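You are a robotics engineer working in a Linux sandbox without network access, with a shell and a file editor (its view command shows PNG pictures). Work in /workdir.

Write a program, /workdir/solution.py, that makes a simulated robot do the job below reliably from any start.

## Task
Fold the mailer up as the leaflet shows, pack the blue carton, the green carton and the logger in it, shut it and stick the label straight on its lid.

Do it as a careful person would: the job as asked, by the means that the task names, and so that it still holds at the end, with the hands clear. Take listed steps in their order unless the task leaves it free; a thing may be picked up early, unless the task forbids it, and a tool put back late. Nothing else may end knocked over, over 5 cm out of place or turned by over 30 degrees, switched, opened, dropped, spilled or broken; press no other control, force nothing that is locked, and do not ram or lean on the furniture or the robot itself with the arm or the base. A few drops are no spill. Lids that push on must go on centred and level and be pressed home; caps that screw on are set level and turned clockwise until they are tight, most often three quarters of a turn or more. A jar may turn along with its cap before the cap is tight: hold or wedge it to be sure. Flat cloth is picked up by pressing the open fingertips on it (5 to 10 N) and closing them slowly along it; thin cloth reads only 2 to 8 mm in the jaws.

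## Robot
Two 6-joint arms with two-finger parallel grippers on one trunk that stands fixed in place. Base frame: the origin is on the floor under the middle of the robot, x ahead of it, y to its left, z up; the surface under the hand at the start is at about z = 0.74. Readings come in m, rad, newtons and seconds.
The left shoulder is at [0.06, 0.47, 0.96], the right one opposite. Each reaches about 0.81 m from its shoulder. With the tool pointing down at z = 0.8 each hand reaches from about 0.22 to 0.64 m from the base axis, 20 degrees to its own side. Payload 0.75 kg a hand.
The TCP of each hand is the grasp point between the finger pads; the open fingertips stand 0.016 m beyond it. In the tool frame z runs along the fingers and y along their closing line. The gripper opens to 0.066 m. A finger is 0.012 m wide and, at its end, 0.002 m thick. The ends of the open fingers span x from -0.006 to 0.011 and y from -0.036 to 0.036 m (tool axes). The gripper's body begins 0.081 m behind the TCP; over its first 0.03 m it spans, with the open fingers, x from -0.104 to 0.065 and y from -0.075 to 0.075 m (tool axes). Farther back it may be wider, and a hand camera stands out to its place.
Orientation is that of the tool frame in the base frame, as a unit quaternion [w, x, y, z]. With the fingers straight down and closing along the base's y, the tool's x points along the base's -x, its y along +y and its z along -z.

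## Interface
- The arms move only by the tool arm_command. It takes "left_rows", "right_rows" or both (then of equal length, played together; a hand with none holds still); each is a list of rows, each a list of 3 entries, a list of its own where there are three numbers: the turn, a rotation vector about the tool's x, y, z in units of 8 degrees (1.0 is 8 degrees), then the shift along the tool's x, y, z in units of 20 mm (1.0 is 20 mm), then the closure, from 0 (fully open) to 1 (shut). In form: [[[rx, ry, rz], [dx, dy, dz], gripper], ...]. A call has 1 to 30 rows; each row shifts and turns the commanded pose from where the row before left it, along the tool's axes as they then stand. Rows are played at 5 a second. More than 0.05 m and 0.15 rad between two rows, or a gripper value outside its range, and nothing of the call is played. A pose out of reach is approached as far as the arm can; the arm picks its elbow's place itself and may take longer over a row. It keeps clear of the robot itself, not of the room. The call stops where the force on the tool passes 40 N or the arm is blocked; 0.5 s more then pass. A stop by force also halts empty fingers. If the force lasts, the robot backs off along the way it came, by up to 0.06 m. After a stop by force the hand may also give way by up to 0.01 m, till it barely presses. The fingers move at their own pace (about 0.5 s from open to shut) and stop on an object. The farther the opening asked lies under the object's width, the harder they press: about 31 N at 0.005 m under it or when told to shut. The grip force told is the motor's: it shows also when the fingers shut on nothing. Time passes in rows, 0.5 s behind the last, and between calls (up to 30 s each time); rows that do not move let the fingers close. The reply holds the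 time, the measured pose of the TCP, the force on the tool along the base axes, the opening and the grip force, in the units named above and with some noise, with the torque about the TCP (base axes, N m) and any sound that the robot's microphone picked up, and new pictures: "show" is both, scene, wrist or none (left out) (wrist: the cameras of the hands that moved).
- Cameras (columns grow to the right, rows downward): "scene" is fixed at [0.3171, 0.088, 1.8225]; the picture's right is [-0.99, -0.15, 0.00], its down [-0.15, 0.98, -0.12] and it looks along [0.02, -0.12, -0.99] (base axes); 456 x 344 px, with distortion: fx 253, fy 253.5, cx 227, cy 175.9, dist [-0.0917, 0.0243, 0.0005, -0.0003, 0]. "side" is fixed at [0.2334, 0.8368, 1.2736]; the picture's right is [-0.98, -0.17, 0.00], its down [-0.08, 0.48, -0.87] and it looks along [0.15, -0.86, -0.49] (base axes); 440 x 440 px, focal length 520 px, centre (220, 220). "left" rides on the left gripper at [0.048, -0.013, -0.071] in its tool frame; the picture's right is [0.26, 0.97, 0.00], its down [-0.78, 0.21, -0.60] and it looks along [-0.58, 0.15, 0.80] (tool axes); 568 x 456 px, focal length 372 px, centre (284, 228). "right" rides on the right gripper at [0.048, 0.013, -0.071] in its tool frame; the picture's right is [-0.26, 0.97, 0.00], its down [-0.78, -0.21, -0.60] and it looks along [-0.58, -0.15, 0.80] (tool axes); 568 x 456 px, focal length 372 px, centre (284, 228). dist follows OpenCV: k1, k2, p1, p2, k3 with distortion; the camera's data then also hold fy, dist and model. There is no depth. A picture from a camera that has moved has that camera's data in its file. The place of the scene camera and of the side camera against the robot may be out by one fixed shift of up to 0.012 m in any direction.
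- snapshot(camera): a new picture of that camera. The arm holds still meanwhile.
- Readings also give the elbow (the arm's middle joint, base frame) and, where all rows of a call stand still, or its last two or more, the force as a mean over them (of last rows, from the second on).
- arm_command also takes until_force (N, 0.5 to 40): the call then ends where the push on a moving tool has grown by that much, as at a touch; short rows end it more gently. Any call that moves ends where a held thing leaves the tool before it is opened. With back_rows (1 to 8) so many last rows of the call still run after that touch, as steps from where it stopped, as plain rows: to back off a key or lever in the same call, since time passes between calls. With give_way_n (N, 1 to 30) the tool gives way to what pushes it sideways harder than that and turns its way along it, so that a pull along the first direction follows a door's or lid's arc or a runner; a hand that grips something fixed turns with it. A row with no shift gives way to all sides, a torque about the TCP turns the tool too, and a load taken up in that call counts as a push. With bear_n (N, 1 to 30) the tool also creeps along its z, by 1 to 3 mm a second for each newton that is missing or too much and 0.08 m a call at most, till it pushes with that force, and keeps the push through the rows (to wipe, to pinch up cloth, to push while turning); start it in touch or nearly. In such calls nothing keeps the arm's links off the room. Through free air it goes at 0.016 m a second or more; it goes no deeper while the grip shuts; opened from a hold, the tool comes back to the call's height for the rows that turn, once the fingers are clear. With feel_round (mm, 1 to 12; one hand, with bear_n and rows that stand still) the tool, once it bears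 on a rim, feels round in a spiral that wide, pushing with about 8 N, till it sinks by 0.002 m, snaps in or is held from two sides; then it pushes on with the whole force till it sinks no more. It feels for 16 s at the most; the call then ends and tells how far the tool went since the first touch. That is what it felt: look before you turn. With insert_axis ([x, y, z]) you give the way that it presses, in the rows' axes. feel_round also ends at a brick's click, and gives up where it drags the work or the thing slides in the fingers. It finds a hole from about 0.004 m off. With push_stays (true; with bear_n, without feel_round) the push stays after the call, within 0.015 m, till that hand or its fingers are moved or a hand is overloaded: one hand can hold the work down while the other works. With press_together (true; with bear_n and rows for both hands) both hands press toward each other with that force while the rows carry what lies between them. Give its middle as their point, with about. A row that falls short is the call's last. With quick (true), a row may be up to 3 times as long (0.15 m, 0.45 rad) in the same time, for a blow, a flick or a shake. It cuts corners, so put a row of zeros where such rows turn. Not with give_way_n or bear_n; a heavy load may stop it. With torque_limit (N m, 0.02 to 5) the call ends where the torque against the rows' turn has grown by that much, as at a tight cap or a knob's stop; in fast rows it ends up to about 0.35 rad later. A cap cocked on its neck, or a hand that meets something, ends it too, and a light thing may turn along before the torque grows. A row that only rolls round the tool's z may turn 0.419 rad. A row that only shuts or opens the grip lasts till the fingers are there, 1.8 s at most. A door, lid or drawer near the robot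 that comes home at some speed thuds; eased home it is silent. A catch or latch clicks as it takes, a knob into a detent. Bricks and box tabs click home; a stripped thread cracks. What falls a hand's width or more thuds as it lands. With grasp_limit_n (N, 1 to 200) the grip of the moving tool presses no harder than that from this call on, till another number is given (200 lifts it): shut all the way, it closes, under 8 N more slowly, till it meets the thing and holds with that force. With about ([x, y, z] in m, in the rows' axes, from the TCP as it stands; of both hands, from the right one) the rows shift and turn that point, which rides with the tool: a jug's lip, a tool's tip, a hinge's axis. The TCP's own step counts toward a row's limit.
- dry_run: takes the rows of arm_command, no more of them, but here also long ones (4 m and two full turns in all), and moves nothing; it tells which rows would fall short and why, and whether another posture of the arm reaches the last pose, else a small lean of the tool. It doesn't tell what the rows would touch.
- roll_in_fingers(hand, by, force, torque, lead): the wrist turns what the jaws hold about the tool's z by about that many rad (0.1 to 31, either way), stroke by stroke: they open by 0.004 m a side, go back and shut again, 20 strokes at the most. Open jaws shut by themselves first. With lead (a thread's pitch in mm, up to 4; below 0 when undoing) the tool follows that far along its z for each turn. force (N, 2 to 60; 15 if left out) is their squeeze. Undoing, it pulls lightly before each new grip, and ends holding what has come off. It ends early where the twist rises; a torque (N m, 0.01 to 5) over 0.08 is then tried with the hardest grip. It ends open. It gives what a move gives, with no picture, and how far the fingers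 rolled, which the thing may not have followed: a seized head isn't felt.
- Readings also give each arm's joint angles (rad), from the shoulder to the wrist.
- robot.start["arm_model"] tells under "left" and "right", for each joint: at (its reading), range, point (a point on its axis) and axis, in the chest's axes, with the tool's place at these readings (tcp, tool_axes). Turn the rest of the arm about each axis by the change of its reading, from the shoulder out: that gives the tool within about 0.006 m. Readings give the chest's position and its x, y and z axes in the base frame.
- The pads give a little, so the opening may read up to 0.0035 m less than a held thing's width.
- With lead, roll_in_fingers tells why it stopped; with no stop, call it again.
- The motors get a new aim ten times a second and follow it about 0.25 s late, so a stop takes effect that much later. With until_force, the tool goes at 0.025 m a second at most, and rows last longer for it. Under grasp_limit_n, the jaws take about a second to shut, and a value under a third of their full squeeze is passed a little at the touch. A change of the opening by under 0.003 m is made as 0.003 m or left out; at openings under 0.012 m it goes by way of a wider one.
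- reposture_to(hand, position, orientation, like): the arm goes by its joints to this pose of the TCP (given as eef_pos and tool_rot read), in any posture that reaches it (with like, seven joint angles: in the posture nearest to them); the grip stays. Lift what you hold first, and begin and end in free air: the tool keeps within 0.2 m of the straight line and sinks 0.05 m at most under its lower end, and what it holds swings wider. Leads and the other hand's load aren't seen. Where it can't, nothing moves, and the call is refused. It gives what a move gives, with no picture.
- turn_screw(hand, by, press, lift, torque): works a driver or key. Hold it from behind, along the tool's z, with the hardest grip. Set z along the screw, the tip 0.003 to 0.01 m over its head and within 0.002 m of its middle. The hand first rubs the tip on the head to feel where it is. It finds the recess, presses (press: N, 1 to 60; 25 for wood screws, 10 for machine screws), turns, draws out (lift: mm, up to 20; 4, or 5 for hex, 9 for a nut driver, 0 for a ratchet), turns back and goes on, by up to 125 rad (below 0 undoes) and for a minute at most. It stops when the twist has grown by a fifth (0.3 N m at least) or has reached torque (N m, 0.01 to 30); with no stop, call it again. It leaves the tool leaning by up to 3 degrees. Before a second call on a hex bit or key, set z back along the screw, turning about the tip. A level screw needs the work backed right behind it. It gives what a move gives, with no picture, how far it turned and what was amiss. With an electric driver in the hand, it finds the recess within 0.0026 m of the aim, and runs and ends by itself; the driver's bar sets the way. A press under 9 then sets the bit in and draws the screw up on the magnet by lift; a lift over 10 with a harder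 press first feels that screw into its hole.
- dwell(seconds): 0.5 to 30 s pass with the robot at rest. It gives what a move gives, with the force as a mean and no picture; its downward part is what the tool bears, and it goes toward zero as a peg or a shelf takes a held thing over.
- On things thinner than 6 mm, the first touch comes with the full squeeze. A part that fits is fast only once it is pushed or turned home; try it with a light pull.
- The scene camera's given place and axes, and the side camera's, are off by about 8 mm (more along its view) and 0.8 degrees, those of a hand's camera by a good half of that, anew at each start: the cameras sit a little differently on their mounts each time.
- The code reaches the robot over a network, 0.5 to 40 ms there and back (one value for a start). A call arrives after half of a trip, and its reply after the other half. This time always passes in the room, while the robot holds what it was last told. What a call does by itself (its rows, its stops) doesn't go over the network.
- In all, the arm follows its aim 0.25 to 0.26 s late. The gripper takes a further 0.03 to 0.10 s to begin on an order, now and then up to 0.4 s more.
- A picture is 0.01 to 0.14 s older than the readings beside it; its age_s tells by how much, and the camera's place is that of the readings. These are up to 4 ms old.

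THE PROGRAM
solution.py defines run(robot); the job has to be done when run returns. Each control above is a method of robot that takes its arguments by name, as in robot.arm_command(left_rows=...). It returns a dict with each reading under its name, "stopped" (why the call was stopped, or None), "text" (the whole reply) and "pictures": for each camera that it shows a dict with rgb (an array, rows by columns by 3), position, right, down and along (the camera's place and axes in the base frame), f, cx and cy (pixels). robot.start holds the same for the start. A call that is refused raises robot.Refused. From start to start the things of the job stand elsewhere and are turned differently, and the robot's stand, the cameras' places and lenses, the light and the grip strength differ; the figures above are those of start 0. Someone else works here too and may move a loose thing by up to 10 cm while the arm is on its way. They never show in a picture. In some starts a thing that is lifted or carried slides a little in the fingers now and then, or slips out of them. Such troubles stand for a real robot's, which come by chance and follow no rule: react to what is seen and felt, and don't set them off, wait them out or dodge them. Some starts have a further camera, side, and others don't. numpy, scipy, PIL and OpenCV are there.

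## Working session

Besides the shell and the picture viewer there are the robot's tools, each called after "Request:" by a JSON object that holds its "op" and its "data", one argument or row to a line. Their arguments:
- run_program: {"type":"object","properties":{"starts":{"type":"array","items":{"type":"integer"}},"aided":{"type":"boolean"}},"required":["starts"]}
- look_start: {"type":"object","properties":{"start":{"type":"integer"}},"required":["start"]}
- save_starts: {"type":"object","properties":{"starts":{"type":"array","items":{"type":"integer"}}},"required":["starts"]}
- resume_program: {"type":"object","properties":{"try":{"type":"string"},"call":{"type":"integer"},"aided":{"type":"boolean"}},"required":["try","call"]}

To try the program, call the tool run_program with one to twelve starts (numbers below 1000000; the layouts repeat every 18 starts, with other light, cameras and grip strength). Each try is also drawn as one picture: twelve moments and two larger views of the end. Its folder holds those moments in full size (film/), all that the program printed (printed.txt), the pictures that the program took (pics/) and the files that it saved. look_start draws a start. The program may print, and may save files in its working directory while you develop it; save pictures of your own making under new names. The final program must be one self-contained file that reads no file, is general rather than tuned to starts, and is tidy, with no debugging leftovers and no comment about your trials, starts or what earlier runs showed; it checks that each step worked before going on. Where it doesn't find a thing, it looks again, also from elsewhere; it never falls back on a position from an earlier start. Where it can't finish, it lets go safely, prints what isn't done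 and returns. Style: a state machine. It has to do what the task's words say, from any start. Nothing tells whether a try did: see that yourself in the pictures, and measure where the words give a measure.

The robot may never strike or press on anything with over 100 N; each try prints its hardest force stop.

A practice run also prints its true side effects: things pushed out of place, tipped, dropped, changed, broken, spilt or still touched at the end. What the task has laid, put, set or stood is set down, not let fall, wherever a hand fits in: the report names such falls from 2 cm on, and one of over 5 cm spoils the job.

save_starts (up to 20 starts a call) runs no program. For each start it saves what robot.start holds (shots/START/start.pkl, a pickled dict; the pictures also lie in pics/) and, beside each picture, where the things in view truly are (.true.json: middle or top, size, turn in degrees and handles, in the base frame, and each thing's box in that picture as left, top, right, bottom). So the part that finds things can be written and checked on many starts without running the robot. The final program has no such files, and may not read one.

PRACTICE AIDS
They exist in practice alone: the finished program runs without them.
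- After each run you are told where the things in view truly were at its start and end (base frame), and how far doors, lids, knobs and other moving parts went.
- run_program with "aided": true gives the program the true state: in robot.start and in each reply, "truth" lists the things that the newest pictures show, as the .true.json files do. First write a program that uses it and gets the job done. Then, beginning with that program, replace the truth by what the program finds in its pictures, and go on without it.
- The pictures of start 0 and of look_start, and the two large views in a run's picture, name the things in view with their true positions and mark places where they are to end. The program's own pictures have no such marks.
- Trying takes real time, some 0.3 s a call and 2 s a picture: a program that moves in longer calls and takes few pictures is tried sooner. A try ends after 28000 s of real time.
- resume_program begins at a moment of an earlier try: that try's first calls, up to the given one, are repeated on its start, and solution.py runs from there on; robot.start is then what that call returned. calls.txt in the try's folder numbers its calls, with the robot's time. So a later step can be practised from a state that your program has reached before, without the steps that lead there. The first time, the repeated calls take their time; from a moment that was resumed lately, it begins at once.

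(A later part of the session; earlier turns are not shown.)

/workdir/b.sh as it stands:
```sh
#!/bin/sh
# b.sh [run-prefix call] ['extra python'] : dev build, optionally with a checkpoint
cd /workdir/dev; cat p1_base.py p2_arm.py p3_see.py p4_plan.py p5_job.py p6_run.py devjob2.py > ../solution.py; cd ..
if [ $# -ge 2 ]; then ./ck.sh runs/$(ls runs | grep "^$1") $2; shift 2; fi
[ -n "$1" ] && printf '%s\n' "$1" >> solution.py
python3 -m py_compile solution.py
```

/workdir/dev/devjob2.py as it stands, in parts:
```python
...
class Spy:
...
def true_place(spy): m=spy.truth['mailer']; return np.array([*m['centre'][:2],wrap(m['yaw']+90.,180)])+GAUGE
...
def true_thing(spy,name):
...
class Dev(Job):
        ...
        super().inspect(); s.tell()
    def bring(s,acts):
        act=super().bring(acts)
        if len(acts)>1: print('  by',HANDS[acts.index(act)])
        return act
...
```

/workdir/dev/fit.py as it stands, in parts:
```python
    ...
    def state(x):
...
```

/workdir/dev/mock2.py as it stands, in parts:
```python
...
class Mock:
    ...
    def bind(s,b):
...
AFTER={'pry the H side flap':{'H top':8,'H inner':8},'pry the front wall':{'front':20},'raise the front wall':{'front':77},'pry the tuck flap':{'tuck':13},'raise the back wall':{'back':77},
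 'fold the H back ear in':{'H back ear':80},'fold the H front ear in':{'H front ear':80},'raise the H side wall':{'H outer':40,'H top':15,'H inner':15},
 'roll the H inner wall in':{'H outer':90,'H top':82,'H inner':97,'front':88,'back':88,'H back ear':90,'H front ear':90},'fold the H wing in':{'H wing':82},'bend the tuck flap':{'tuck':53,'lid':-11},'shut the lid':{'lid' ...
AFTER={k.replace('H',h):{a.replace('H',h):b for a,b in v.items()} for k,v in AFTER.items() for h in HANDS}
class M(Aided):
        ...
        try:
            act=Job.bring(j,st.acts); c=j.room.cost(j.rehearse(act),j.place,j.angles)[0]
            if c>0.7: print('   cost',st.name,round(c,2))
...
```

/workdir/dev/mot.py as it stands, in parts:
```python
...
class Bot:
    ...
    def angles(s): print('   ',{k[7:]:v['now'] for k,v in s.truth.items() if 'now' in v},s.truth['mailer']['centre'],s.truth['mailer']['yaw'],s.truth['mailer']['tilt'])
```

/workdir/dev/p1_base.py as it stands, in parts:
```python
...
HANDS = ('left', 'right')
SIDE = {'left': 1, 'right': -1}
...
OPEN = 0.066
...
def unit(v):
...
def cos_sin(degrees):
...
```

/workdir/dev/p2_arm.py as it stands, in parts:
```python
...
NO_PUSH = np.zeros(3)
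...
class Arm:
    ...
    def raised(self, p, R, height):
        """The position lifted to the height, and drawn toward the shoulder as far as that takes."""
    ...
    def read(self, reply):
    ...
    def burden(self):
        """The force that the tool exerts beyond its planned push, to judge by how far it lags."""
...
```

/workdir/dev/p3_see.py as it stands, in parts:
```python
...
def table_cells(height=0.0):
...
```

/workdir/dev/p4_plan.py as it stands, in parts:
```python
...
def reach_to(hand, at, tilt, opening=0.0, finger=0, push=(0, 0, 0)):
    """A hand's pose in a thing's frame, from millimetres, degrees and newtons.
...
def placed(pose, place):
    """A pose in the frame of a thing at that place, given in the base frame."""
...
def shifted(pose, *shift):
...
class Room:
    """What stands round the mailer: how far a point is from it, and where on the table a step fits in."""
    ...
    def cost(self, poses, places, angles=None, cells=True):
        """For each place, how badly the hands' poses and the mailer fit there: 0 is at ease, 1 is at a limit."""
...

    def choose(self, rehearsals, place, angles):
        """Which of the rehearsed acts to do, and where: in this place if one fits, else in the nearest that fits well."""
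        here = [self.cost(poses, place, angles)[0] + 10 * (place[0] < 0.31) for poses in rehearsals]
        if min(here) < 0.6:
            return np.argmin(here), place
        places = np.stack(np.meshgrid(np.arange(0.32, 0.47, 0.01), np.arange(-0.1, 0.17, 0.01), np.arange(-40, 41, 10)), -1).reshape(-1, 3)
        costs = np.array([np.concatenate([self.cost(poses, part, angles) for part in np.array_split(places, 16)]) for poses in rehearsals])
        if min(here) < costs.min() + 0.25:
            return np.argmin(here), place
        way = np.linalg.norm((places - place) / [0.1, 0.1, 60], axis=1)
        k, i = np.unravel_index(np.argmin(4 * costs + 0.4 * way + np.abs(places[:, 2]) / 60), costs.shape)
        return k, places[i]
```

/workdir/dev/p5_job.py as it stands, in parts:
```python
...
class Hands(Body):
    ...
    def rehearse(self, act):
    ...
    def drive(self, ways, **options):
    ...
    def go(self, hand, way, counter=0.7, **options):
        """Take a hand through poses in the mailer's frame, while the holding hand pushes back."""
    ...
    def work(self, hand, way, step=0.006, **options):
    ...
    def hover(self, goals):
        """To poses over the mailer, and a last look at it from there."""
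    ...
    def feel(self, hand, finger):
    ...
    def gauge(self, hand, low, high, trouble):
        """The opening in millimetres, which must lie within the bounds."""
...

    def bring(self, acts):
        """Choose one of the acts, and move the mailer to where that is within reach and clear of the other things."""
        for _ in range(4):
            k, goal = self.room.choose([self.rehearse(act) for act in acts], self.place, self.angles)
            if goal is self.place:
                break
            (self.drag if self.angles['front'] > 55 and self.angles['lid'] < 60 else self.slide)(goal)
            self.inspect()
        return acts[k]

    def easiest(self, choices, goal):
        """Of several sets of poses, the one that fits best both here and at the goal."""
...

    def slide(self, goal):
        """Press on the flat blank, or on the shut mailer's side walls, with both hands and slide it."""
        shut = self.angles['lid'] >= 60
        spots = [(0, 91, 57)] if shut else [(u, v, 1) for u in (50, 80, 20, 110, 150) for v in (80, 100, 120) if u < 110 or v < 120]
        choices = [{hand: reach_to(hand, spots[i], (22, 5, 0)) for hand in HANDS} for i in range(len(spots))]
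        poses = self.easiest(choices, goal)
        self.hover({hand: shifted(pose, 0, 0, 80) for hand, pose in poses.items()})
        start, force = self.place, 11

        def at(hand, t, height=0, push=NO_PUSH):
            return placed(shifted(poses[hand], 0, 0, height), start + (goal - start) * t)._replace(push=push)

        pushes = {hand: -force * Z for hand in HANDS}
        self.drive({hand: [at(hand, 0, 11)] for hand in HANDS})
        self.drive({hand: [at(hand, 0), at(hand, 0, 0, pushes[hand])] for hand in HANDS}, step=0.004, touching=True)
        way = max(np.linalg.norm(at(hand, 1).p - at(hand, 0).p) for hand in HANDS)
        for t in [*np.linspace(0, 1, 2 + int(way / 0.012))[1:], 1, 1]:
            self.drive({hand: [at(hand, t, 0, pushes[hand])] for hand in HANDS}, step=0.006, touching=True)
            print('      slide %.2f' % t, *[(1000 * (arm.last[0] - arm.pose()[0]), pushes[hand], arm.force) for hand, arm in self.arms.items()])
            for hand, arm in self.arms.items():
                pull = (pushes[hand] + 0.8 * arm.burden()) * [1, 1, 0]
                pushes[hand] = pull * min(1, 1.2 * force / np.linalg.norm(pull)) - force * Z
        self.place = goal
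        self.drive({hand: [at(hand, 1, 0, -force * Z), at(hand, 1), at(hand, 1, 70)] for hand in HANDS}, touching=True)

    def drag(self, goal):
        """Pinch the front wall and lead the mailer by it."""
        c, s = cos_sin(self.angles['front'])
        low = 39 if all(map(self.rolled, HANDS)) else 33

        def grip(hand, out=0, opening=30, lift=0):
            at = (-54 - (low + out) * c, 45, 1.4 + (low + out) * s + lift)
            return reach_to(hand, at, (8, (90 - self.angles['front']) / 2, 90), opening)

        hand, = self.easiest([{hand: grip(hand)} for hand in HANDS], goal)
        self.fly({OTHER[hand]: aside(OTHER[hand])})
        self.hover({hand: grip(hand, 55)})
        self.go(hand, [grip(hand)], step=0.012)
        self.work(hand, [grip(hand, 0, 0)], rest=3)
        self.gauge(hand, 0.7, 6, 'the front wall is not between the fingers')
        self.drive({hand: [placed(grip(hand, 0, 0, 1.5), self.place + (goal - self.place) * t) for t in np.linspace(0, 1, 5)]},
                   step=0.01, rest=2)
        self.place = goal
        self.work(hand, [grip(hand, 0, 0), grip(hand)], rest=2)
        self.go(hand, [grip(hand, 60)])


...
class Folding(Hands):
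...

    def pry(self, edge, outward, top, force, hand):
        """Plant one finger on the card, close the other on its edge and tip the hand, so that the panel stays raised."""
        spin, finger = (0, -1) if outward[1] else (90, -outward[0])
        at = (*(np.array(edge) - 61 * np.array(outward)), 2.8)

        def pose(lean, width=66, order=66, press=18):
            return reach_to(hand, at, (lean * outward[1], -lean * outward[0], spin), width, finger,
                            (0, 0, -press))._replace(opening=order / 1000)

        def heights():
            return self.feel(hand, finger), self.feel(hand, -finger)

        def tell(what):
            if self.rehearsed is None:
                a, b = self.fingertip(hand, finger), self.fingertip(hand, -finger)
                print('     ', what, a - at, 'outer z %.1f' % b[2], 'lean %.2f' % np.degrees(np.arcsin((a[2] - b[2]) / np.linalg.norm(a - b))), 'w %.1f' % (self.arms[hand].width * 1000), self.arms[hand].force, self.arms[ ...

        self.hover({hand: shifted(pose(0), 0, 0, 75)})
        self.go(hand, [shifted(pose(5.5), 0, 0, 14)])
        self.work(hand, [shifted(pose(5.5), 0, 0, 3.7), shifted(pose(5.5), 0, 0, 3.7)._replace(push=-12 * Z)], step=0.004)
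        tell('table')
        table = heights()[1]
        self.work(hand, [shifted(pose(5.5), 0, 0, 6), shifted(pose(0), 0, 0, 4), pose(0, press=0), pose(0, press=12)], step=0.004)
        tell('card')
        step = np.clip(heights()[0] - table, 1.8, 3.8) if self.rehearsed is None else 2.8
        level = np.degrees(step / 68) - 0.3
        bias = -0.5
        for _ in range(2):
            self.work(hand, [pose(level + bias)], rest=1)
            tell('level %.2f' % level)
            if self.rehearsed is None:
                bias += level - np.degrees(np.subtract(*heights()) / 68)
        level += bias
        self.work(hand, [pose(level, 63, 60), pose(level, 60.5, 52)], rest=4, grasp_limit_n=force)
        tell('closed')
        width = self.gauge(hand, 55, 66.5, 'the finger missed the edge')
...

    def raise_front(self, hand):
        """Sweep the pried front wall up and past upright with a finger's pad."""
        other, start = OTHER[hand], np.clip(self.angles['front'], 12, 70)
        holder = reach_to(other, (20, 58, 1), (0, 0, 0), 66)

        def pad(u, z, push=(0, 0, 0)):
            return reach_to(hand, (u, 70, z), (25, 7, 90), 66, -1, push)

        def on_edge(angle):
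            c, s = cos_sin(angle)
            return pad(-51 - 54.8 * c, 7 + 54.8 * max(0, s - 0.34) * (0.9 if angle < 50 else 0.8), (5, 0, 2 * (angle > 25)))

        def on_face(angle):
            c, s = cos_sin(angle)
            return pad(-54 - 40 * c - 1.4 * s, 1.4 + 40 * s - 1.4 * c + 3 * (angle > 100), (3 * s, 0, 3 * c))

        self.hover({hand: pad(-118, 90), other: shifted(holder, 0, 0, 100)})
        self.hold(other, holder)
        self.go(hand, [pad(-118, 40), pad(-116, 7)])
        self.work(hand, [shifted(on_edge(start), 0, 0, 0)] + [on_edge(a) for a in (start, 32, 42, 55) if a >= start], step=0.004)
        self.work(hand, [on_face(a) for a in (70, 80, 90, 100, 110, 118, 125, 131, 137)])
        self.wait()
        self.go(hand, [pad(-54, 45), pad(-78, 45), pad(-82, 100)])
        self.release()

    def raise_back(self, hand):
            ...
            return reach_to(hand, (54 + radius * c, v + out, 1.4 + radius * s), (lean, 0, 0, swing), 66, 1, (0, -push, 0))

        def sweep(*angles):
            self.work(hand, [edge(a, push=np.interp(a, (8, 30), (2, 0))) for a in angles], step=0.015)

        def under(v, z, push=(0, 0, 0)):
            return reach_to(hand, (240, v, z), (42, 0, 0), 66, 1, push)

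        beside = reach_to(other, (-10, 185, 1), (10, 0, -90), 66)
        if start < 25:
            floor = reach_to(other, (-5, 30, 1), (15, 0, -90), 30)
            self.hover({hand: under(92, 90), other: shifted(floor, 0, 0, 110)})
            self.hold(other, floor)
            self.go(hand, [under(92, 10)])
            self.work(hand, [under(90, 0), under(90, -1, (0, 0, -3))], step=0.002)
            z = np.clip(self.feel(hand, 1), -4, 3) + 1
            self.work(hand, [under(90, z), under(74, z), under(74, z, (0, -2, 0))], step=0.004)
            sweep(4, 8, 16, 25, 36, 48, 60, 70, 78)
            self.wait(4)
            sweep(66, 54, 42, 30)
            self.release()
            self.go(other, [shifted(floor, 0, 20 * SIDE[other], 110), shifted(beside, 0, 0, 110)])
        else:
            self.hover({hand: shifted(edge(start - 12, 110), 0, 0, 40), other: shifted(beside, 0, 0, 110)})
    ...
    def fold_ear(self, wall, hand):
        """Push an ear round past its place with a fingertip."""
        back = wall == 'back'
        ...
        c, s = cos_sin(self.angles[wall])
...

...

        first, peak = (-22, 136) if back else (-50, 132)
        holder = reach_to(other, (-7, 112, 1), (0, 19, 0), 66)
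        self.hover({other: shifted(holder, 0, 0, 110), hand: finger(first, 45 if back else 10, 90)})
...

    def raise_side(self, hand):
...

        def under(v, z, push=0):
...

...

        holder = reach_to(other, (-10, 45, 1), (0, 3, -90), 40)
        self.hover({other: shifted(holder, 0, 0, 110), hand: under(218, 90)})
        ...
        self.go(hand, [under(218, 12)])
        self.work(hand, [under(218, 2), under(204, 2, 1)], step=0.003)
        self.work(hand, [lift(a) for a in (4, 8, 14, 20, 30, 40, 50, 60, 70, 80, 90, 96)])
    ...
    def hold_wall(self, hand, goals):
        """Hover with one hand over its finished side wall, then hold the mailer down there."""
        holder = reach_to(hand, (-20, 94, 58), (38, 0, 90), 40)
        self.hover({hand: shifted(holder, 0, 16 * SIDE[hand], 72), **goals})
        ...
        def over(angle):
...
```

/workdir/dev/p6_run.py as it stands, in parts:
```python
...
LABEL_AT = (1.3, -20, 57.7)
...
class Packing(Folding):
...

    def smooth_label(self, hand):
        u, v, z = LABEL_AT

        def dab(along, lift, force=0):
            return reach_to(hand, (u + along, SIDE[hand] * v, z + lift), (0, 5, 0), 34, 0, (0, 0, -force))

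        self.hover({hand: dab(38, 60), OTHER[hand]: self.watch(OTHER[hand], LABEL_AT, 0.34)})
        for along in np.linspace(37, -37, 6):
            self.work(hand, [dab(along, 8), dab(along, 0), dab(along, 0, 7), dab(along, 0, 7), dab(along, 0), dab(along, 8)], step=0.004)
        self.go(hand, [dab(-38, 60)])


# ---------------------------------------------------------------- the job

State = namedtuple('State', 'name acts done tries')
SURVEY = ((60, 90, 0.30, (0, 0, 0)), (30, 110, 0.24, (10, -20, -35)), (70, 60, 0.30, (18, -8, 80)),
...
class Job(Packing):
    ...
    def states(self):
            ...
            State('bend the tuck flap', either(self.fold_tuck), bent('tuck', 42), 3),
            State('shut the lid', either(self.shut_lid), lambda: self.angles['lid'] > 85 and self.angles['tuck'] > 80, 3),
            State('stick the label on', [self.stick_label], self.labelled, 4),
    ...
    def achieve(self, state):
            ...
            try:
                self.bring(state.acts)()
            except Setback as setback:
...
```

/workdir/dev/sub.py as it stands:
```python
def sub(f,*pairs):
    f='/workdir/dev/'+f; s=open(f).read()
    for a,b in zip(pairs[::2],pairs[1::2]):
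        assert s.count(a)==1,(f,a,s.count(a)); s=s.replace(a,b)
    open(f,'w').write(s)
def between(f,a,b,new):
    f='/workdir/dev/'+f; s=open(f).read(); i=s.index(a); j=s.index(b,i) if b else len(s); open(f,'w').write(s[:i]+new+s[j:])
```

```bash
cd /workdir; cat runs/069_start0/out.txt | sed 's/array//g' | cut -c1-200; grep -h "^ *table\|^ *card\|closed" runs/069_start{1,5,8,9,10,12}/out.txt | cut -c1-75 | paste - - - | sed 's/  */ /g' | cut -c1-230; grep -h "^pry\|^  \[" runs/069_start{1,10}/out.txt
```

```text
survey [-0.6 -1.3 -0.1] [333.4 -29.3 -24.1]
  [30]  | [333.4 -29.3 -24. ] 
30 pry the left side flap
  slide [330. -30.   0.]
      slide 0.20 (([ 1. ,  0.2, -2.6]), ([ -0.,  -0., -11.]), ([ 11.2, -10. ,   5.8])) (([ 4.1, -0.5, -1.9]), ([ -0.,  -0., -11.]), ([-11.7,  -8.9,  24.3]))
      slide 0.40 (([-3.1, -1.4, -2.5]), ([  1.5,  -1.6, -11. ]), ([ 9.6, -7.9,  5.5])) (([ 0.6, -2.3, -1.8]), ([  4.2,   3.2, -11. ]), ([-11.8,  -9.7,  19.2]))
      slide 0.60 (([-4.7, -1.5, -2.7]), ([  1.5,  -2.4, -11. ]), ([10.3, -6.6,  4. ])) (([-1.8, -1.6, -2.1]), ([  4.8,   2.9, -11. ]), ([-11.2,  -7.7,  18.7]))
      slide 0.80 (([-4. , -1.1, -2.7]), ([  0.7,  -2.6, -11. ]), ([11. , -6.5,  4.6])) (([-3.5, -1. , -1.8]), ([  4.2,   2.2, -11. ]), ([-10.3,  -8.3,  20.2]))
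      slide 1.00 (([-0.9,  0.6, -3. ]), ([  0.2,  -3. , -11. ]), ([10.9, -7.6,  4.5])) (([-2.1,  1.3, -1.9]), ([  2.6,   1. , -11. ]), ([-9.9, -7.8, 19.9]))
      slide 1.00 (([-0.6,  0.2, -2.8]), ([  0.9,  -3.9, -11. ]), ([-2.4,  4.3,  5. ])) (([-3.2,  0.8, -2.2]), ([  3. ,   2.1, -11. ]), ([-3. , -4. , 12.7]))
      slide 1.00 (([ 5.2,  6.3, -3.4]), ([  1.9,  -5.1, -11. ]), ([-7. ,  6. ,  3.3])) (([-3.6,  0.4, -2.4]), ([  2.6,   2.6, -11. ]), ([-3.6, -5.7, 10. ]))
  [47]  | [333.4 -31.3   0. ] 
      table [-0.5  1.5  3.8] outer z 0.3 lean 5.41 w 65.1 [ 2.6 -3.7 17.4] [ 0.6 -1.  -1.3]
      card [ 0.  -0.7  0.2] outer z 2.7 lean 0.24 w 66.0 [-0.7  1.8 17.6] [-0.1  0.4  0.3]
      level 2.00 [-0.1 -0.3  0.1] outer z 0.8 lean 1.74 w 65.7 [ 3.5 -4.  26.8] [-0.   0.3  0.3]
      level 2.00 [-0.3 -0.3  0.4] outer z 0.6 lean 2.19 w 66.0 [ 5.8 -7.7 12. ] [ 0.2  0.1 -0.2]
      closed [-0.5  0.3  0.1] outer z 0.8 lean 1.97 w 59.5 [-4.1  5.2 22.7] [ 0.3  0.  -0.1]
      4 [-0.5  0.4  0.2] outer z 5.2 lean -2.05 w 59.2 [-6.7  8.1 25.9] [ 0.4 -0.3 -0.4]
      top [0.3 0.4 0.6] outer z 36.4 lean -34.27 w 56.7 [-7.8 13.  28. ] [-0.1  0.1 -0. ]
  [64] Li=15 | [333.4 -38.3   0. ] 
64 pry the right side flap
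  slide [320.  -0.   0.]
      slide 0.25 (([ 0.5,  3.4, -2.8]), ([ -0.,  -0., -11.]), ([ 7.7, -9.2,  6.2])) (([-4.5,  6. , -2.1]), ([ -0.,  -0., -11.]), ([ -6.1, -10.7,  21.6]))
      slide 0.50 (([ 0.8,  1.4, -2.9]), ([  0.1,   0.9, -11. ]), ([ 6.1, -7.4,  7.4])) (([-9.1,  5.8, -2.2]), ([  1.5,   5.1, -11. ]), ([ -3. , -11.4,  19.3]))
      slide 0.75 (([-0.7,  2.1, -2.7]), ([  1.5,  -0.4, -11. ]), ([ 5.8, -5.9,  7.8])) (([-10.3,   4.9,  -2.1]), ([  0.2,   7.8, -11. ]), ([ -0.1, -10.9,  16.8]))
      slide 1.00 (([-1.4,  0.6, -2.8]), ([  1.7,  -0.3, -11. ]), ([ 4.2, -5.5,  5.9])) (([-4.9, -0. , -2. ]), ([ -2. ,   9.2, -11. ]), ([  2.2, -10.2,  14.1]))
      slide 1.00 (([-1.8,  1.2, -3.1]), ([  2.3,  -1.3, -11. ]), ([-1.8,  0.7,  6.7])) (([-4.6, -0.2, -1.9]), ([ -3.5,   8.6, -11. ]), ([ 4.9, -5.6, 15.6]))
      slide 1.00 (([-2.7,  1.3, -2.8]), ([  2.6,  -1.8, -11. ]), ([-5.7,  5.8,  4.7])) (([-1.9, -1.3, -1.9]), ([ -5. ,   7.8, -11. ]), ([10.1, -2.1, 16.2]))
  [80]  | [326.4  -7.3   0. ] 
      table [-1.2  1.4  3.2] outer z -0.3 lean 5.40 w 64.8 [ 2.   2.3 18.3] [ 0.6  0.5 -0.3]
      card [-0.7 -1.3 -0.3] outer z 1.9 lean 0.51 w 65.7 [ 2.9  4.4 18.8] [-0.1 -1.2  1.7]
      level 2.07 [-0.7 -1.3 -0.5] outer z 0.2 lean 1.82 w 65.7 [ 2.5  2.9 21.6] [-0.2 -1.3  1.9]
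      level 2.07 [-0.6 -1.2 -0.4] outer z -0.0 lean 2.05 w 66.0 [ 5.1  6.2 13.2] [-0.1 -1.   1.5]
      closed [-1.2  0.2 -0.7] outer z -0.0 lean 1.93 w 60.5 [-2.6 -2.1 24.2] [ 0.5 -0.1  0.8]
      4 [-1.1  0.  -0.6] outer z 4.2 lean -1.84 w 60.1 [-5.  -6.9 21.8] [ 0.4 -0.3  0.9]
      top [-0.4  0.7 -0.2] outer z 35.4 lean -33.70 w 57.0 [-6.2 -8.2 26.9] [ 0.1 -0.   1.1]
  [97] Ri=14 | [327.4   0.7   0. ] 
97 pry the front wall
  slide [380.  -0.   0.]
      slide 0.20 (([ 9.1,  0.2, -2.1]), ([ -0.,  -0., -11.]), ([-12.9,  13.5,  26.3])) (([ 8.6, -0.1, -1.4]), ([ -0.,  -0., -11.]), ([-15.9, -16.2,  29.2]))
      slide 0.40 (([-3.9,  3.9, -2.7]), ([  6.3,  -5.7, -11. ]), ([-9.8,  9. , 16.4])) (([-1.6, -4.2, -2.1]), ([  5.6,   5.1, -11. ]), ([-8.9, -9. , 16.1]))
      slide 0.60 (([ 2. ,  4. , -2.1]), ([  3.7,  -2.3, -11. ]), ([-12.2,   9.5,  19.8])) (([ 2.7, -4.6, -1.8]), ([  3.9,   2.1, -11. ]), ([-11.2,  -8. ,  20.2]))
   > 106 stopped in row 2 (right hand): the force on the tool passed its limit at 40 N (the readings are from after the stop); the commanded pose is now the measured one
pry the front wall: a move was stopped
  [111]  | [355.4   0.7  -1. ] 
  slide [380.  -0.   0.]
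      slide 0.33 (([ 4.5,  0.1, -2.4]), ([ -0.,  -0., -11.]), ([-12.7,  13.3,  25.1])) (([ 6.9, -0.5, -1.5]), ([ -0.,  -0., -11.]), ([-14. , -13.4,  26.7]))
      slide 0.67 (([-0.8,  3.5, -2.2]), ([  4.1,  -3.7, -11. ]), ([-12.7,  12. ,  21.5])) (([-0. , -3. , -1.9]), ([  4.7,   4. , -11. ]), ([-11.1, -10.1,  19. ]))
   > 119 stopped in row 2 (left hand): the force on the tool passed its limit at 40 N (the readings are from after the stop); the commanded pose is now the measured one
pry the front wall: a move was stopped
  [124]  | [373.4  -2.3   1. ] 
  by right
      table [-1.3  0.9  2.9] outer z -0.7 lean 5.42 w 65.4 [ 0.3 -0.4 17.6] [0.4 0.4 0.2]
      card [ 0.6  0.5 -0.3] outer z 2.1 lean 0.28 w 66.0 [ 2.9  6.5 15.5] [-0.3 -0.   0.6]
      level 2.37 [ 0.9  0.5 -0.6] outer z -0.3 lean 2.04 w 66.0 [ 2.4  6.  25. ] [-0.6 -0.2  1.1]
      level 2.37 [ 0.8  0.5 -0.5] outer z -0.4 lean 2.29 w 66.0 [ 3.3  5.4 15. ] [-0.4  0.   0.7]
      closed [-0.1  0.8 -0.8] outer z -0.6 lean 2.36 w 59.8 [-5.  -6.1 22.9] [-0.2  0.2  0.7]
      4 [ 0.   1.  -0.4] outer z 3.8 lean -1.32 w 59.8 [-3.8 -5.  22.3] [0.1 0.5 0.2]
      top [-5.5 -1.7  0.4] outer z 34.4 lean -35.40 w 51.8 [-1.4 -1.6 26.6] [ 0.7 -1.   1.6]
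  [142] front=16 | [380.4  -0.3   0. ] 
142 raise the front wall
calls 142 real 354 s
 table [-1.2 0.9 2.5] outer z -1.1 lean 5.39 w 65.4 [ 3.2 -3.3 18.7]	 card [-1.4 -0.2 -1.2] outer z 1.5 lean 0.10 w 65.7 [-1.4 1.2 17.5] [	 closed [-1.6 0.4 -1.1] outer z -0.4 lean 1.99 w 59.1 [-5.5 4.3 21.5
 table [-0.7 2.1 2.6] outer z -0.8 lean 5.25 w 65.5 [-0.2 -0.7 19.2]	 card [-0. -0.8 -1. ] outer z 1.6 lean 0.16 w 65.9 [-1.4 -2.5 17.5] [	 closed [-0.4 1.1 -0.9] outer z 0.3 lean 1.50 w 60.2 [-4.2 -7.5 22.6]
 table [-1.7 0.9 3.1] outer z -0.5 lean 5.44 w 65.4 [ 1.3 -2.3 16.4]	 card [ 0.6 2.5 -0.6] outer z 2.0 lean 0.16 w 65.9 [ 0.5 -0.9 18.9] [	 closed [-0.3 2.7 -0.7] outer z 0.0 lean 1.96 w 59.1 [-5.8 7.6 23. ]
 table [-1.8 3.2 2.3] outer z -0.7 lean 4.88 w 65.4 [-0.5 1. 15.3]	 card [ 0.2 -0.3 -1. ] outer z 1.8 lean -0.00 w 65.9 [-1.4 2.6 15.3] 	 closed [-0.1 1.6 -1. ] outer z 0.4 lean 1.35 w 59.7 [-7.3 8.4 24. ]
 table [-1. 0.9 2.9] outer z -0.5 lean 5.30 w 65.4 [ 0.4 0.7 14.8]	 card [-0.3 -0.7 -1. ] outer z 1.7 lean 0.11 w 65.9 [ 2.5 2. 17.4] [	 closed [-1.2 1. -1. ] outer z 0.4 lean 1.26 w 60.0 [-5.5 -6.2 21.2]
 table [-1.2 0.3 2.4] outer z -1.5 lean 5.66 w 65.4 [ 4.3 -6.1 18.3]	 card [ 0.6 1.8 -1.1] outer z 1.6 lean 0.12 w 65.9 [ 1.8 -2.9 16.5] [	 closed [-0.1 1.9 -1.4] outer z -1.2 lean 2.53 w 58.1 [-4.2 7.7 22.9
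 table [-0.4 2.9 2.8] outer z -0.4 lean 5.19 w 65.0 [ 0.2 0.3 18.7]	 card [ 0.2 -0.9 -0.5] outer z 2.0 lean 0.24 w 65.9 [ 3.9 -4.2 15.7] [	 closed [-1.3 1.8 -0.4] outer z 0.4 lean 1.82 w 60.1 [-5.1 5.5 23.9]
 table [1.6 3.7 3.5] outer z -0.0 lean 5.40 w 65.5 [ 2.7 3. 23.2] [ 	 card [-1.8 0.1 -0.1] outer z 2.5 lean 0.21 w 65.7 [-1. -0.3 21. ] [	 closed [-2.3 1.5 -0. ] outer z 1.1 lean 1.61 w 58.9 [-5.7 -7.3 29.8]
 table [-2.4 0.4 3.4] outer z -0.1 lean 5.38 w 65.1 [ 0.7 0.2 20.6]	 card [-1.1 0.3 -0.1] outer z 2.5 lean 0.21 w 65.9 [-1.1 1.4 16.2] [	 closed [-2. 0.3 -0.2] outer z 0.2 lean 2.33 w 58.4 [-2.5 3.3 18.6]
 table [-1.4 0.1 3.6] outer z -0.1 lean 5.55 w 65.4 [-1. 0. 18.3]	 card [-1.3 -2.2 0.1] outer z 2.6 lean 0.20 w 65.9 [ 1.9 -0.2 18.9] [	 closed [-1.4 -1.6 -0.4] outer z -0.1 lean 2.24 w 61.3 [-6.4 6. 23.7
 table [-0.3 2.4 3.4] outer z -0.0 lean 5.27 w 65.2 [ 1.2 2. 17. ]	 card [-0.6 -0.4 -0. ] outer z 2.6 lean 0.13 w 66.0 [-2.8 -4. 18.3] [	 closed [-1. 2.7 -0.1] outer z 0.8 lean 1.72 w 59.8 [ -6.7 -11.4 24
 table [-1.4 2.1 3.4] outer z -0.1 lean 5.35 w 65.4 [-0.4 1.8 17.4]	 card [ 1. 1. -0.1] outer z 2.5 lean 0.09 w 65.8 [ 0. -0.9 18.7] [	 closed [ 0.4 1.1 -0.3] outer z 0.5 lean 1.82 w 60.7 [-3.2 4.5 22.7]
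 table [0. 1.3 2.8] outer z -0.7 lean 5.38 w 65.2 [ 3.5 -2.3 19. ] [-	 card [ 0.4 -0.4 -1. ] outer z 1.5 lean 0.21 w 65.8 [ 0.7 -1.1 17.7] [	 closed [ 0.1 1.3 -1. ] outer z 0.3 lean 1.36 w 60.2 [-6.7 7.9 24.1]
 table [0.3 2.9 2.7] outer z -0.7 lean 5.27 w 65.5 [ 1.2 2.1 16.9] [-	 card [ 0.1 -0.5 -0.8] outer z 1.8 lean 0.17 w 65.8 [ 0.7 0.4 17. ] [	 closed [-0.5 1.1 -1. ] outer z -0.2 lean 1.91 w 60.2 [-5.9 -7.1 23.3
 table [-1.3 1.1 2.1] outer z -1.5 lean 5.42 w 65.2 [ 4.9 -5.5 15.2]	 card [ 0.1 0.5 -1.4] outer z 1.3 lean 0.13 w 65.8 [ 0.1 -0.8 18.2] [	 closed [-0.6 0.7 -1.5] outer z -0.7 lean 1.91 w 59.1 [-5.3 6. 21.2
 table [-1.1 0.8 3.3] outer z -0.1 lean 5.28 w 65.6 [ 2.1 -1.3 18.1]	 card [ 0.2 0.3 -0.5] outer z 1.9 lean 0.34 w 65.9 [ 4.2 -2.1 16.8] [	 closed [ 0. 0.8 -0.7] outer z 0.1 lean 1.83 w 59.8 [-5.3 3.5 23.5]
 table [-0.6 0.8 3.9] outer z 0.4 lean 5.35 w 65.6 [ 2.2 3.7 20.6] 	 card [-0.2 -1. 0.1] outer z 2.4 lean 0.44 w 65.9 [ 3.3 4.1 18.6] [	 closed [-0.5 -0.1 0.3] outer z 1.1 lean 1.81 w 60.2 [-4.6 -6.3 21.9]
 table [-1.1 1. 2.6] outer z -1.0 lean 5.48 w 65.3 [ 3.9 -3.3 14.8]	 card [-0.2 -0.2 -1.1] outer z 1.3 lean 0.28 w 65.9 [ 0. -1.4 21.1] [	 closed [-1.1 0.2 -1.1] outer z -0.0 lean 1.65 w 59.2 [-1.8 0.7 25.2
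  [30]  | [328.8  28.7 -38. ] 
  [48]  | [336.8  32.7  -9. ] 
  [65] Li=14 | [336.8  24.7 -10. ] 
  [82] Ri=16 | [338.8  31.7 -10. ] 
  [99]  | [375.8  28.7  -1. ] 
  [117] front=17 | [382.8  26.7  -1. ] 
  [30]  | [258.6  22.8  15. ] 
  [51]  | [322.6  23.8  -1. ] 
  [68] Li=15 | [324.6  14.8  -1. ] 
  [84]  | [322.6  56.8   1. ] 
  [101] Ri=15 | [323.6  64.8   1. ] 
  [118]  | [380.6  58.8   0. ] 
  [136] front=18 | [386.6  56.8   1. ] 
```

```bash
cd /workdir/dev; python3 - <<'E'
exec(open('sub.py').read())
between('p5_job.py','    def pry(self','    def raise_front','''    def pry(self, edge, outward, top, force, hand):
        """Plant one finger on the card, close the other on its edge and tip the hand, so that the panel stays raised."""
        spin, finger = (0, -1) if outward[1] else (90, -outward[0])
        at = (*(np.array(edge) - 61 * np.array(outward)), 2.5)

        def pose(lean, width=66, order=66, press=18, lift=0):
            return reach_to(hand, np.add(at, lift * Z), (lean * outward[1], -lean * outward[0], spin), width, finger,
                            (0, 0, -press))._replace(opening=order / 1000)

        self.hover({hand: pose(0, press=0, lift=75)})
        self.go(hand, [pose(5.5, press=0, lift=14)])
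        self.work(hand, [pose(5.5, press=press, lift=3.7) for press in (0, 12)], step=0.004)
        table = self.feel(hand, -finger)
        self.work(hand, [pose(5.5, press=0, lift=6), pose(0, press=0, lift=4), pose(0, press=0), pose(0, press=12)], step=0.004)
        skim = np.degrees(np.clip(self.feel(hand, finger) - table, 2, 3.4) / 68) - 0.3     # the free fingertip just clears the table
        level = skim - 0.3
        self.work(hand, [pose(level)], rest=1)
        level += np.clip(skim - np.degrees((self.feel(hand, finger) - self.feel(hand, -finger)) / 68), -0.5, 0.5)
        self.work(hand, [pose(level), pose(level, 63, 60), pose(level, 60.5, 52)], rest=4, grasp_limit_n=force)
        width = self.gauge(hand, 55, 65, 'the finger missed the edge')
        way = [pose(level - t, width - 7 * (1 - cos_sin(t)[0]), 46) for t in (1, 2, 3, 4, 7, top / 2, top)]
        self.work(hand, way, turn=0.04, rest=15)
        eased = way[-1]._replace(push=way[-1].push / 2)
        opened = eased._replace(opening=OPEN)
        self.work(hand, [eased, opened], rest=1)
        self.work(hand, [shifted(opened, 0, 0, 0), shifted(opened, 0, 0, 70)], step=0.025, grasp_limit_n=200)

''')
between('p5_job.py','    def slide(self','    def drag(self','''    def slide(self, goal):
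        """Press on the flat blank, or on the shut mailer's side walls, with both hands and slide it."""
        shut = self.angles['lid'] >= 60
        spots = [(0, 91, 59)] if shut else [(u, v, 3.3) for u in (50, 80, 20, 110, 150) for v in (80, 100, 120) if u < 110 or v < 120]
        poses = self.easiest([{hand: reach_to(hand, spot, (22, 5, 0)) for hand in HANDS} for spot in spots], goal)
        self.hover({hand: shifted(pose, 0, 0, 80) for hand, pose in poses.items()})
        start, force = self.place, 9

        def at(hand, t, height=0, push=NO_PUSH):
            return placed(shifted(poses[hand], 0, 0, height), start + (goal - start) * t)._replace(push=push)

        self.drive({hand: [at(hand, 0, 11)] for hand in HANDS})
        self.drive({hand: [at(hand, 0), at(hand, 0, 0, -force * Z)] for hand in HANDS}, step=0.004, touching=True)
        ways = {hand: at(hand, 1).p - at(hand, 0).p for hand in HANDS}
        pulls = {hand: 0.3 * force * unit(way) for hand, way in ways.items()}
        for t in [*np.linspace(0, 1, 2 + int(max(map(np.linalg.norm, ways.values())) / 0.012))[1:], 1]:
            self.drive({hand: [at(hand, t, 0, pulls[hand] - force * Z)] for hand in HANDS}, step=0.005, touching=True)
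            for hand, arm in self.arms.items():
                pull = (pulls[hand] + 0.5 * arm.burden()) * [1, 1, 0]
                pulls[hand] = pull * min(1, 0.7 * force / np.linalg.norm(pull))
        self.place = goal
        self.drive({hand: [at(hand, 1, 0, -force * Z), at(hand, 1), at(hand, 1, 70)] for hand in HANDS}, touching=True)

''')
sub('p5_job.py',"reach_to(other, (20, 58, 1), (0, 0, 0), 66)","reach_to(other, (20, 58, 3), (0, 0, 0), 66)","(-10, 185, 1)","(-10, 185, 3)","(-5, 30, 1)","(-5, 30, 3)","(-7, 112, 1)","(-7, 112, 3)","(-10, 45, 1)","(-10, 45, 3)",
"[under(90, 0), under(90, -1, (0, 0, -3))]","[under(90, 2), under(90, 1, (0, 0, -3))]","np.clip(self.feel(hand, 1), -4, 3) + 1","np.clip(self.feel(hand, 1), -1.5, 4) + 1",
"[under(218, 2), under(204, 2, 1)]","[under(218, 4), under(204, 4, 1)]","(-20, 94, 58), (38, 0, 90)","(-20, 94, 60), (38, 0, 90)")
E
cd ..; ./b.sh; cat > dev/t37.py <<'E'
exec(open('/workdir/dev/mock2.py').read().split('for n in map')[0])
n=int(sys.argv[1]); m=Mock(n); j=M(Spy(m)); m.bind(j); T=j.robot.truth; j.place=true_place(j.robot)
cells=table_cells(); taken=cells[...,0]>0.68
for th,c,half in ((true_thing(j.robot,'green carton'),(0,0),(0.065,0.115)),(true_thing(j.robot,'label'),(0.038,0),(0.065,0.065)),(true_thing(j.robot,'label'),(0,0),(0.045,0.03))):
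    taken|=(np.abs(((cells-th.p)@th.R)[...,:2]-c)<half).all(-1)
if len(sys.argv)>2 and sys.argv[2]=='free': taken=cells[...,0]>0.68
j.label=true_thing(j.robot,'label'); j.room=Room(j.arms,taken,j.label.p)
xs,ys=np.arange(.32,.49,.02),np.arange(.16,-.125,-.02)
for st in j.states():
    if any(k in st.name for k in sys.argv[3:]):
      for k,act in enumerate(st.acts):
        poses=j.rehearse(act); print(st.name,k)
        for x in xs[::-1]:
            print('%.2f'%x,'  '.join(''.join('0123456789#'[int(min(10,10*c))] for c in j.room.cost(poses,np.array([(x,y,yaw) for y in ys]),j.angles)) for yaw in (-40,-30,-20,-10,0,10,20,30,40)))
    j.angles.update(AFTER.get(st.name,{}))
E
python3 dev/t37.py 3 free shut stick smooth
```

```text
shut the lid 0
0.48 ###############  ###############  ###############  ###############  ###############  ###############  ###############  ###############  ###############
0.46 ###############  ###############  ###############  ###############  ###############  8##############  ###############  ###############  ###############
0.44 ###############  ###############  ###############  ###############  9##############  048############  #9338##########  #####58########  ###############
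0.42 ###############  ###############  ###############  ###############  459############  0015###########  820016#########  ###83016#######  #######959#####
0.40 ###############  ###############  ###############  ###############  3127###########  000038#########  20000049#######  ##7100005######  ######6106#####
0.38 ###############  ###############  ###############  #968###########  11115##########  4444447########  555555558######  #655555555#####  ####830004#####
0.36 ###############  ###############  ###############  97667##########  8888889########  99999999#######  ###############  99999999999####  ###6555555#####
0.34 ###############  ###############  ###############  ###############  ###############  ###############  ###############  ###############  ###############
0.32 ###############  ###############  ###############  ###############  ###############  ###############  ###############  ###############  ###############
shut the lid 1
0.48 ###############  ###############  ###############  ###############  ###############  ###############  ###############  ###############  ###############
0.46 ###############  ###############  ###############  ###############  ###############  ###############  ###############  ###############  ###############
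0.44 ###############  ##########85###  ############833  ##############8  ###############  ###############  ###############  ###############  ###############
0.42 #######959#####  #########61038#  ###########6100  #############51  ##############9  ###############  ###############  ###############  ###############
0.40 #######6016####  ########5000017  #########940000  ###########8300  #############72  ###############  ###############  ###############  ###############
0.38 #######400038##  #######55555555  ########8555555  ##########74444  ############511  #############86  ###############  ###############  ###############
0.36 #######5555556#  ######999999999  ###############  #########999999  ##########98888  ############766  ###############  ###############  ###############
0.34 ###############  ###############  ###############  ###############  ###############  ###############  ###############  ###############  ###############
0.32 ###############  ###############  ###############  ###############  ###############  ###############  ###############  ###############  ###############
stick the label on 0
0.48 ###############  ###############  ###############  ###############  ###############  ####815########  ###9100039#####  ###3001468#####  ##8158#########
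0.46 ###############  ###############  ###############  ###############  #####5#########  ####40038######  ###40000027####  ##600013579####  ##3258#########
0.44 ###############  ###############  ###############  ###############  ####9127#######  ###8000016#####  ##8000000006###  ##200002468####  #60358#########
0.42 ###############  ###############  ###############  #####88########  ####50005######  ###40000005####  ##40000000006##  #60000013578###  #20358#########
0.40 ###############  ###############  ###############  #####405#######  ####200004#####  ##9100000004###  #9100000000006#  #3000000245789#  6002579########
0.38 ###############  ###############  ######9########  #####11139#####  ###81111113####  ##61111111114##  #61111111111117  800000001245689  2001468########
0.36 ###############  ###############  ###############  ###############  ###############  ###############  #99999999999999  522222222223467  11113568#######
0.34 ###############  ###############  ###############  ###############  ###############  ###############  ###############  ###############  6666666789#####
0.32 ###############  ###############  ###############  ###############  ###############  ###############  ###############  ###############  ###############
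smooth the label 0
0.48 005############  017############  028############  ##8############  ###############  ###############  ###############  ###############  ###############
0.46 0005###########  0006###########  0017###########  8328###########  ###############  ###############  ###############  ###############  ###############
0.44 00005##########  00006##########  00017##########  10018##########  ###98##########  ###############  ###############  ###############  ###############
0.42 000006#########  000007#########  000018#########  000018#########  ##6118#########  ###############  ###############  ###############  ###############
0.40 0000008########  0000018########  0000029########  0000029########  8300029########  #####88########  ###############  ###############  ###############
0.38 0000002########  0000003########  0000004########  0000004########  2000004########  ####513########  ###############  ###############  ###############
0.36 00000005#######  00000006#######  00000006#######  00000006#######  00000006#######  ##720005#######  #######8#######  ###############  ###############
0.34 000000008######  000000018######  000000019######  000000019######  000000018######  #50000007######  #####9516######  ###############  ###############
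0.32 000000004######  000000004######  000000004######  000000004######  000000004######  400000003######  ####620019#####  #########9#####  ###############
smooth the label 1
0.48 ###############  ###############  ###############  ###############  ###############  ###############  #############72  #############94  ##############5
0.46 ###############  ###############  ###############  ###############  ###############  ############45#  ############600  ############820  #############40
0.44 ###############  ###############  ###############  ###############  ##########89###  ###########4003  ###########6000  ###########8200  ############300
0.42 ###############  ###############  ###############  ###############  #########8116##  ##########40000  ##########60000  ##########82000  ###########3000
0.40 ###############  ###############  ###############  ########76#####  ########9200038  #########400000  #########700000  #########920000  ##########40000
0.38 ###############  ###############  ###############  #######81027###  ########4000002  ########6000000  ########8100000  #########300000  #########500000
0.36 ###############  ###############  ######827######  #######300005##  #######60000000  #######81000000  ########3000000  ########5000000  ########7000000
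0.34 ###############  ###############  ######40048####  ######600000038  ######810000000  #######30000000  #######50000000  #######80000000  ########2000000
0.32 ###############  #####837#######  #####7000016###  #####9100000002  ######400000000  ######600000000  ######810000000  #######30000000  #######50000000
```

```bash
cd /workdir/dev; python3 - <<'E'
exec(open('sub.py').read())
between('p6_run.py','    def smooth_label','# ---------------------------------------------------------------- the job','''    def smooth_label(self, hand):
        """Press the label down all over."""
        u, v, z = LABEL_AT

        def dab(across, opening, lift, force=0):
            return reach_to(hand, (u, SIDE[hand] * (v + across), z + 1 + lift), (22, 0, 90), opening, 0, (0, 0, -force))

        self.hover({hand: dab(0, 12, 60)})
        for across, opening in ((0, 12), (0, 64), (-19, 64), (-19, 12), (19, 12), (19, 64)):
            self.go(hand, [dab(across, opening, 8)], rest=1)
            self.work(hand, [dab(across, opening, *row) for row in ((0, 0), (0, 7), (0, 7), (0, 0), (8, 0))], step=0.004)
        self.go(hand, [dab(19, 64, 60)])


''')
between('p4_plan.py','    def choose(self',None,'''    def choose(self, rehearsals, place, angles, later=()):
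        """Which of the rehearsed acts to do, and where: in this place if one fits, else in the nearest that fits well.

        A place where the later poses fit too is preferred.
        """
        def costs(places):
            own = np.array([self.cost(poses, places, angles) for poses in rehearsals])
            return own + 0.6 * np.clip(self.cost(later, places) - 0.4, 0, 1) if later else own

        here = costs(place)[:, 0] + 10 * (place[0] < 0.31)
        if here.min() < 0.6:
            return here.argmin(), place
        places = np.stack(np.meshgrid(np.arange(0.32, 0.47, 0.01), np.arange(-0.1, 0.17, 0.01), np.arange(-40, 41, 10)), -1).reshape(-1, 3)
        there = np.hstack([costs(part) for part in np.array_split(places, 16)])
        if here.min() < there.min() + 0.25:
            return here.argmin(), place
        way = np.linalg.norm((places - place) / [0.1, 0.1, 60], axis=1)
        k, i = np.unravel_index(np.argmin(4 * there + 0.4 * way + np.abs(places[:, 2]) / 60), there.shape)
        return k, places[i]


''')
sub('p5_job.py',"def bring(self, acts):","def bring(self, acts, later=None):","self.room.choose([self.rehearse(act) for act in acts], self.place, self.angles)","self.room.choose([self.rehearse(act) for act in acts], self.place, self.angles,\n                                       self.rehearse(later) if later else ())")
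sub('p6_run.py',"'name acts done tries')","'name acts done tries later', defaults=[None])","self.angles['tuck'] > 80, 3),","self.angles['tuck'] > 80, 3, self.stick_label),","self.bring(state.acts)()","self.bring(state.acts, state.later)()")
sub('devjob2.py',"def bring(s,acts):\n        act=super().bring(acts)","def bring(s,acts,later=None):\n        act=super().bring(acts,later)")
sub('mock2.py',"Job.bring(j,st.acts)","Job.bring(j,st.acts,st.later)")
E
cd ..; ./b.sh; (python3 dev/mock2.py 0 1 2 3 4 5 6 7 8 > /tmp/m1.txt 2>&1 &  python3 dev/mock2.py 9 10 11 12 13 14 15 16 17 > /tmp/m2.txt 2>&1; wait); cat /tmp/m1.txt /tmp/m2.txt | sed 's/^.*\(d:bend\|d:shut\)/\1/' | cut -c1-200
```

```text
start 0 [334. -28. -24.]
d:shut lid [40 10 10]   427 calls 4039 rows 23 s
   near limit ('pry the left side flap', 'right', 'room') 0.0
   near limit ('shut the lid', 'hands') 0.017
start 1 [327.  29. -38.]
d:shut lid [40 10 10]   416 calls 3960 rows 22 s
   near limit ('shut the lid', 'hands') 0.017
start 2 [353.  70.  -2.]
d:shut lid [40 10 10]   405 calls 3992 rows 22 s
   near limit ('pry the tuck flap', 'hands') 0.006
   near limit ('fold the left back ear in', 'hands') 0.014
   near limit ('shut the lid', 'hands') 0.017
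start 3 [365. -15. -27.]
d:shut lid [40 10 10]   416 calls 3985 rows 22 s
   near limit ('shut the lid', 'hands') 0.017
start 4 [324. -40. -36.]
d:shut lid [40 10 10]   421 calls 4007 rows 20 s
   near limit ('pry the left side flap', 'right') [ 0.9  0.5  2.  -0.1  0.2  1.5]
   near limit ('pry the left side flap', 'right', 'room') -0.002
   near limit ('shut the lid', 'hands') 0.017
start 5 [283.  15.   0.]
d:shut lid [40 10 10]   423 calls 3980 rows 20 s
   near limit ('pack the logger', 'left', 'room') -0.022
   near limit ('shut the lid', 'hands') 0.017
start 6 [331.  71.   0.]
d:shut lid [40 10 10]   397 calls 3849 rows 19 s
   near limit ('roll the left inner wall in', 'right', 'room') 0.001
   near limit ('shut the lid', 'hands') 0.017
start 7 [339.  -3.   8.]
d:shut lid [40 10 10]   408 calls 3980 rows 20 s
   near limit ('shut the lid', 'hands') 0.017
start 8 [273.  53. -31.]
d:shut lid [40 10 10]   430 calls 3994 rows 20 s
   near limit ('pry the right side flap', 'right', 'room') 0.003
   near limit ('shut the lid', 'hands') 0.017
start 9 [372.  25. -12.]
d:shut lid [40 10 10]   426 calls 4151 rows 21 s
   near limit ('pry the right side flap', 'right', 'room') 0.005
   near limit ('pry the tuck flap', 'hands') 0.003
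   near limit ('raise the back wall', 'left', 'room') 0.002
   near limit ('roll the left inner wall in', 'right', 'room') 0.001
   near limit ('shut the lid', 'hands') 0.017
start 10 [258.  22.  15.]
d:shut lid [40 10 10]   449 calls 4151 rows 24 s
   near limit ('roll the left inner wall in', 'right', 'room') 0.001
   near limit ('shut the lid', 'hands') 0.017
start 11 [320. -10. -17.]
d:shut lid [40 10 10]   418 calls 4019 rows 23 s
   near limit ('shut the lid', 'hands') 0.017
start 12 [333. 111.   1.]
d:shut lid [40 10 10]   410 calls 3981 rows 22 s
   near limit ('pry the tuck flap', 'hands') 0.006
   near limit ('raise the back wall', 'left', 'room') 0.002
   near limit ('roll the left inner wall in', 'right', 'room') 0.001
   near limit ('shut the lid', 'hands') 0.017
start 13 [385.  16.  34.]
d:shut lid [40 10 10]   404 calls 3905 rows 21 s
   near limit ('shut the lid', 'hands') 0.017
start 14 [339.  22.  21.]
d:shut lid [40 10 10]   428 calls 4103 rows 21 s
   near limit ('shut the lid', 'hands') 0.017
start 15 [280. -17.  16.]
d:shut lid [40 10 10]   413 calls 3922 rows 20 s
   near limit ('pry the right side flap', 'right', 'room') 0.005
   near limit ('shut the lid', 'hands') 0.017
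start 16 [319.  -8. -12.]
d:shut lid [40 10 10]   425 calls 4060 rows 21 s
   near limit ('shut the lid', 'hands') 0.017
start 17 [340.  48.   0.]
d:shut lid [40 10 10]   389 calls 3796 rows 18 s
   near limit ('shut the lid', 'hands') 0.017
```

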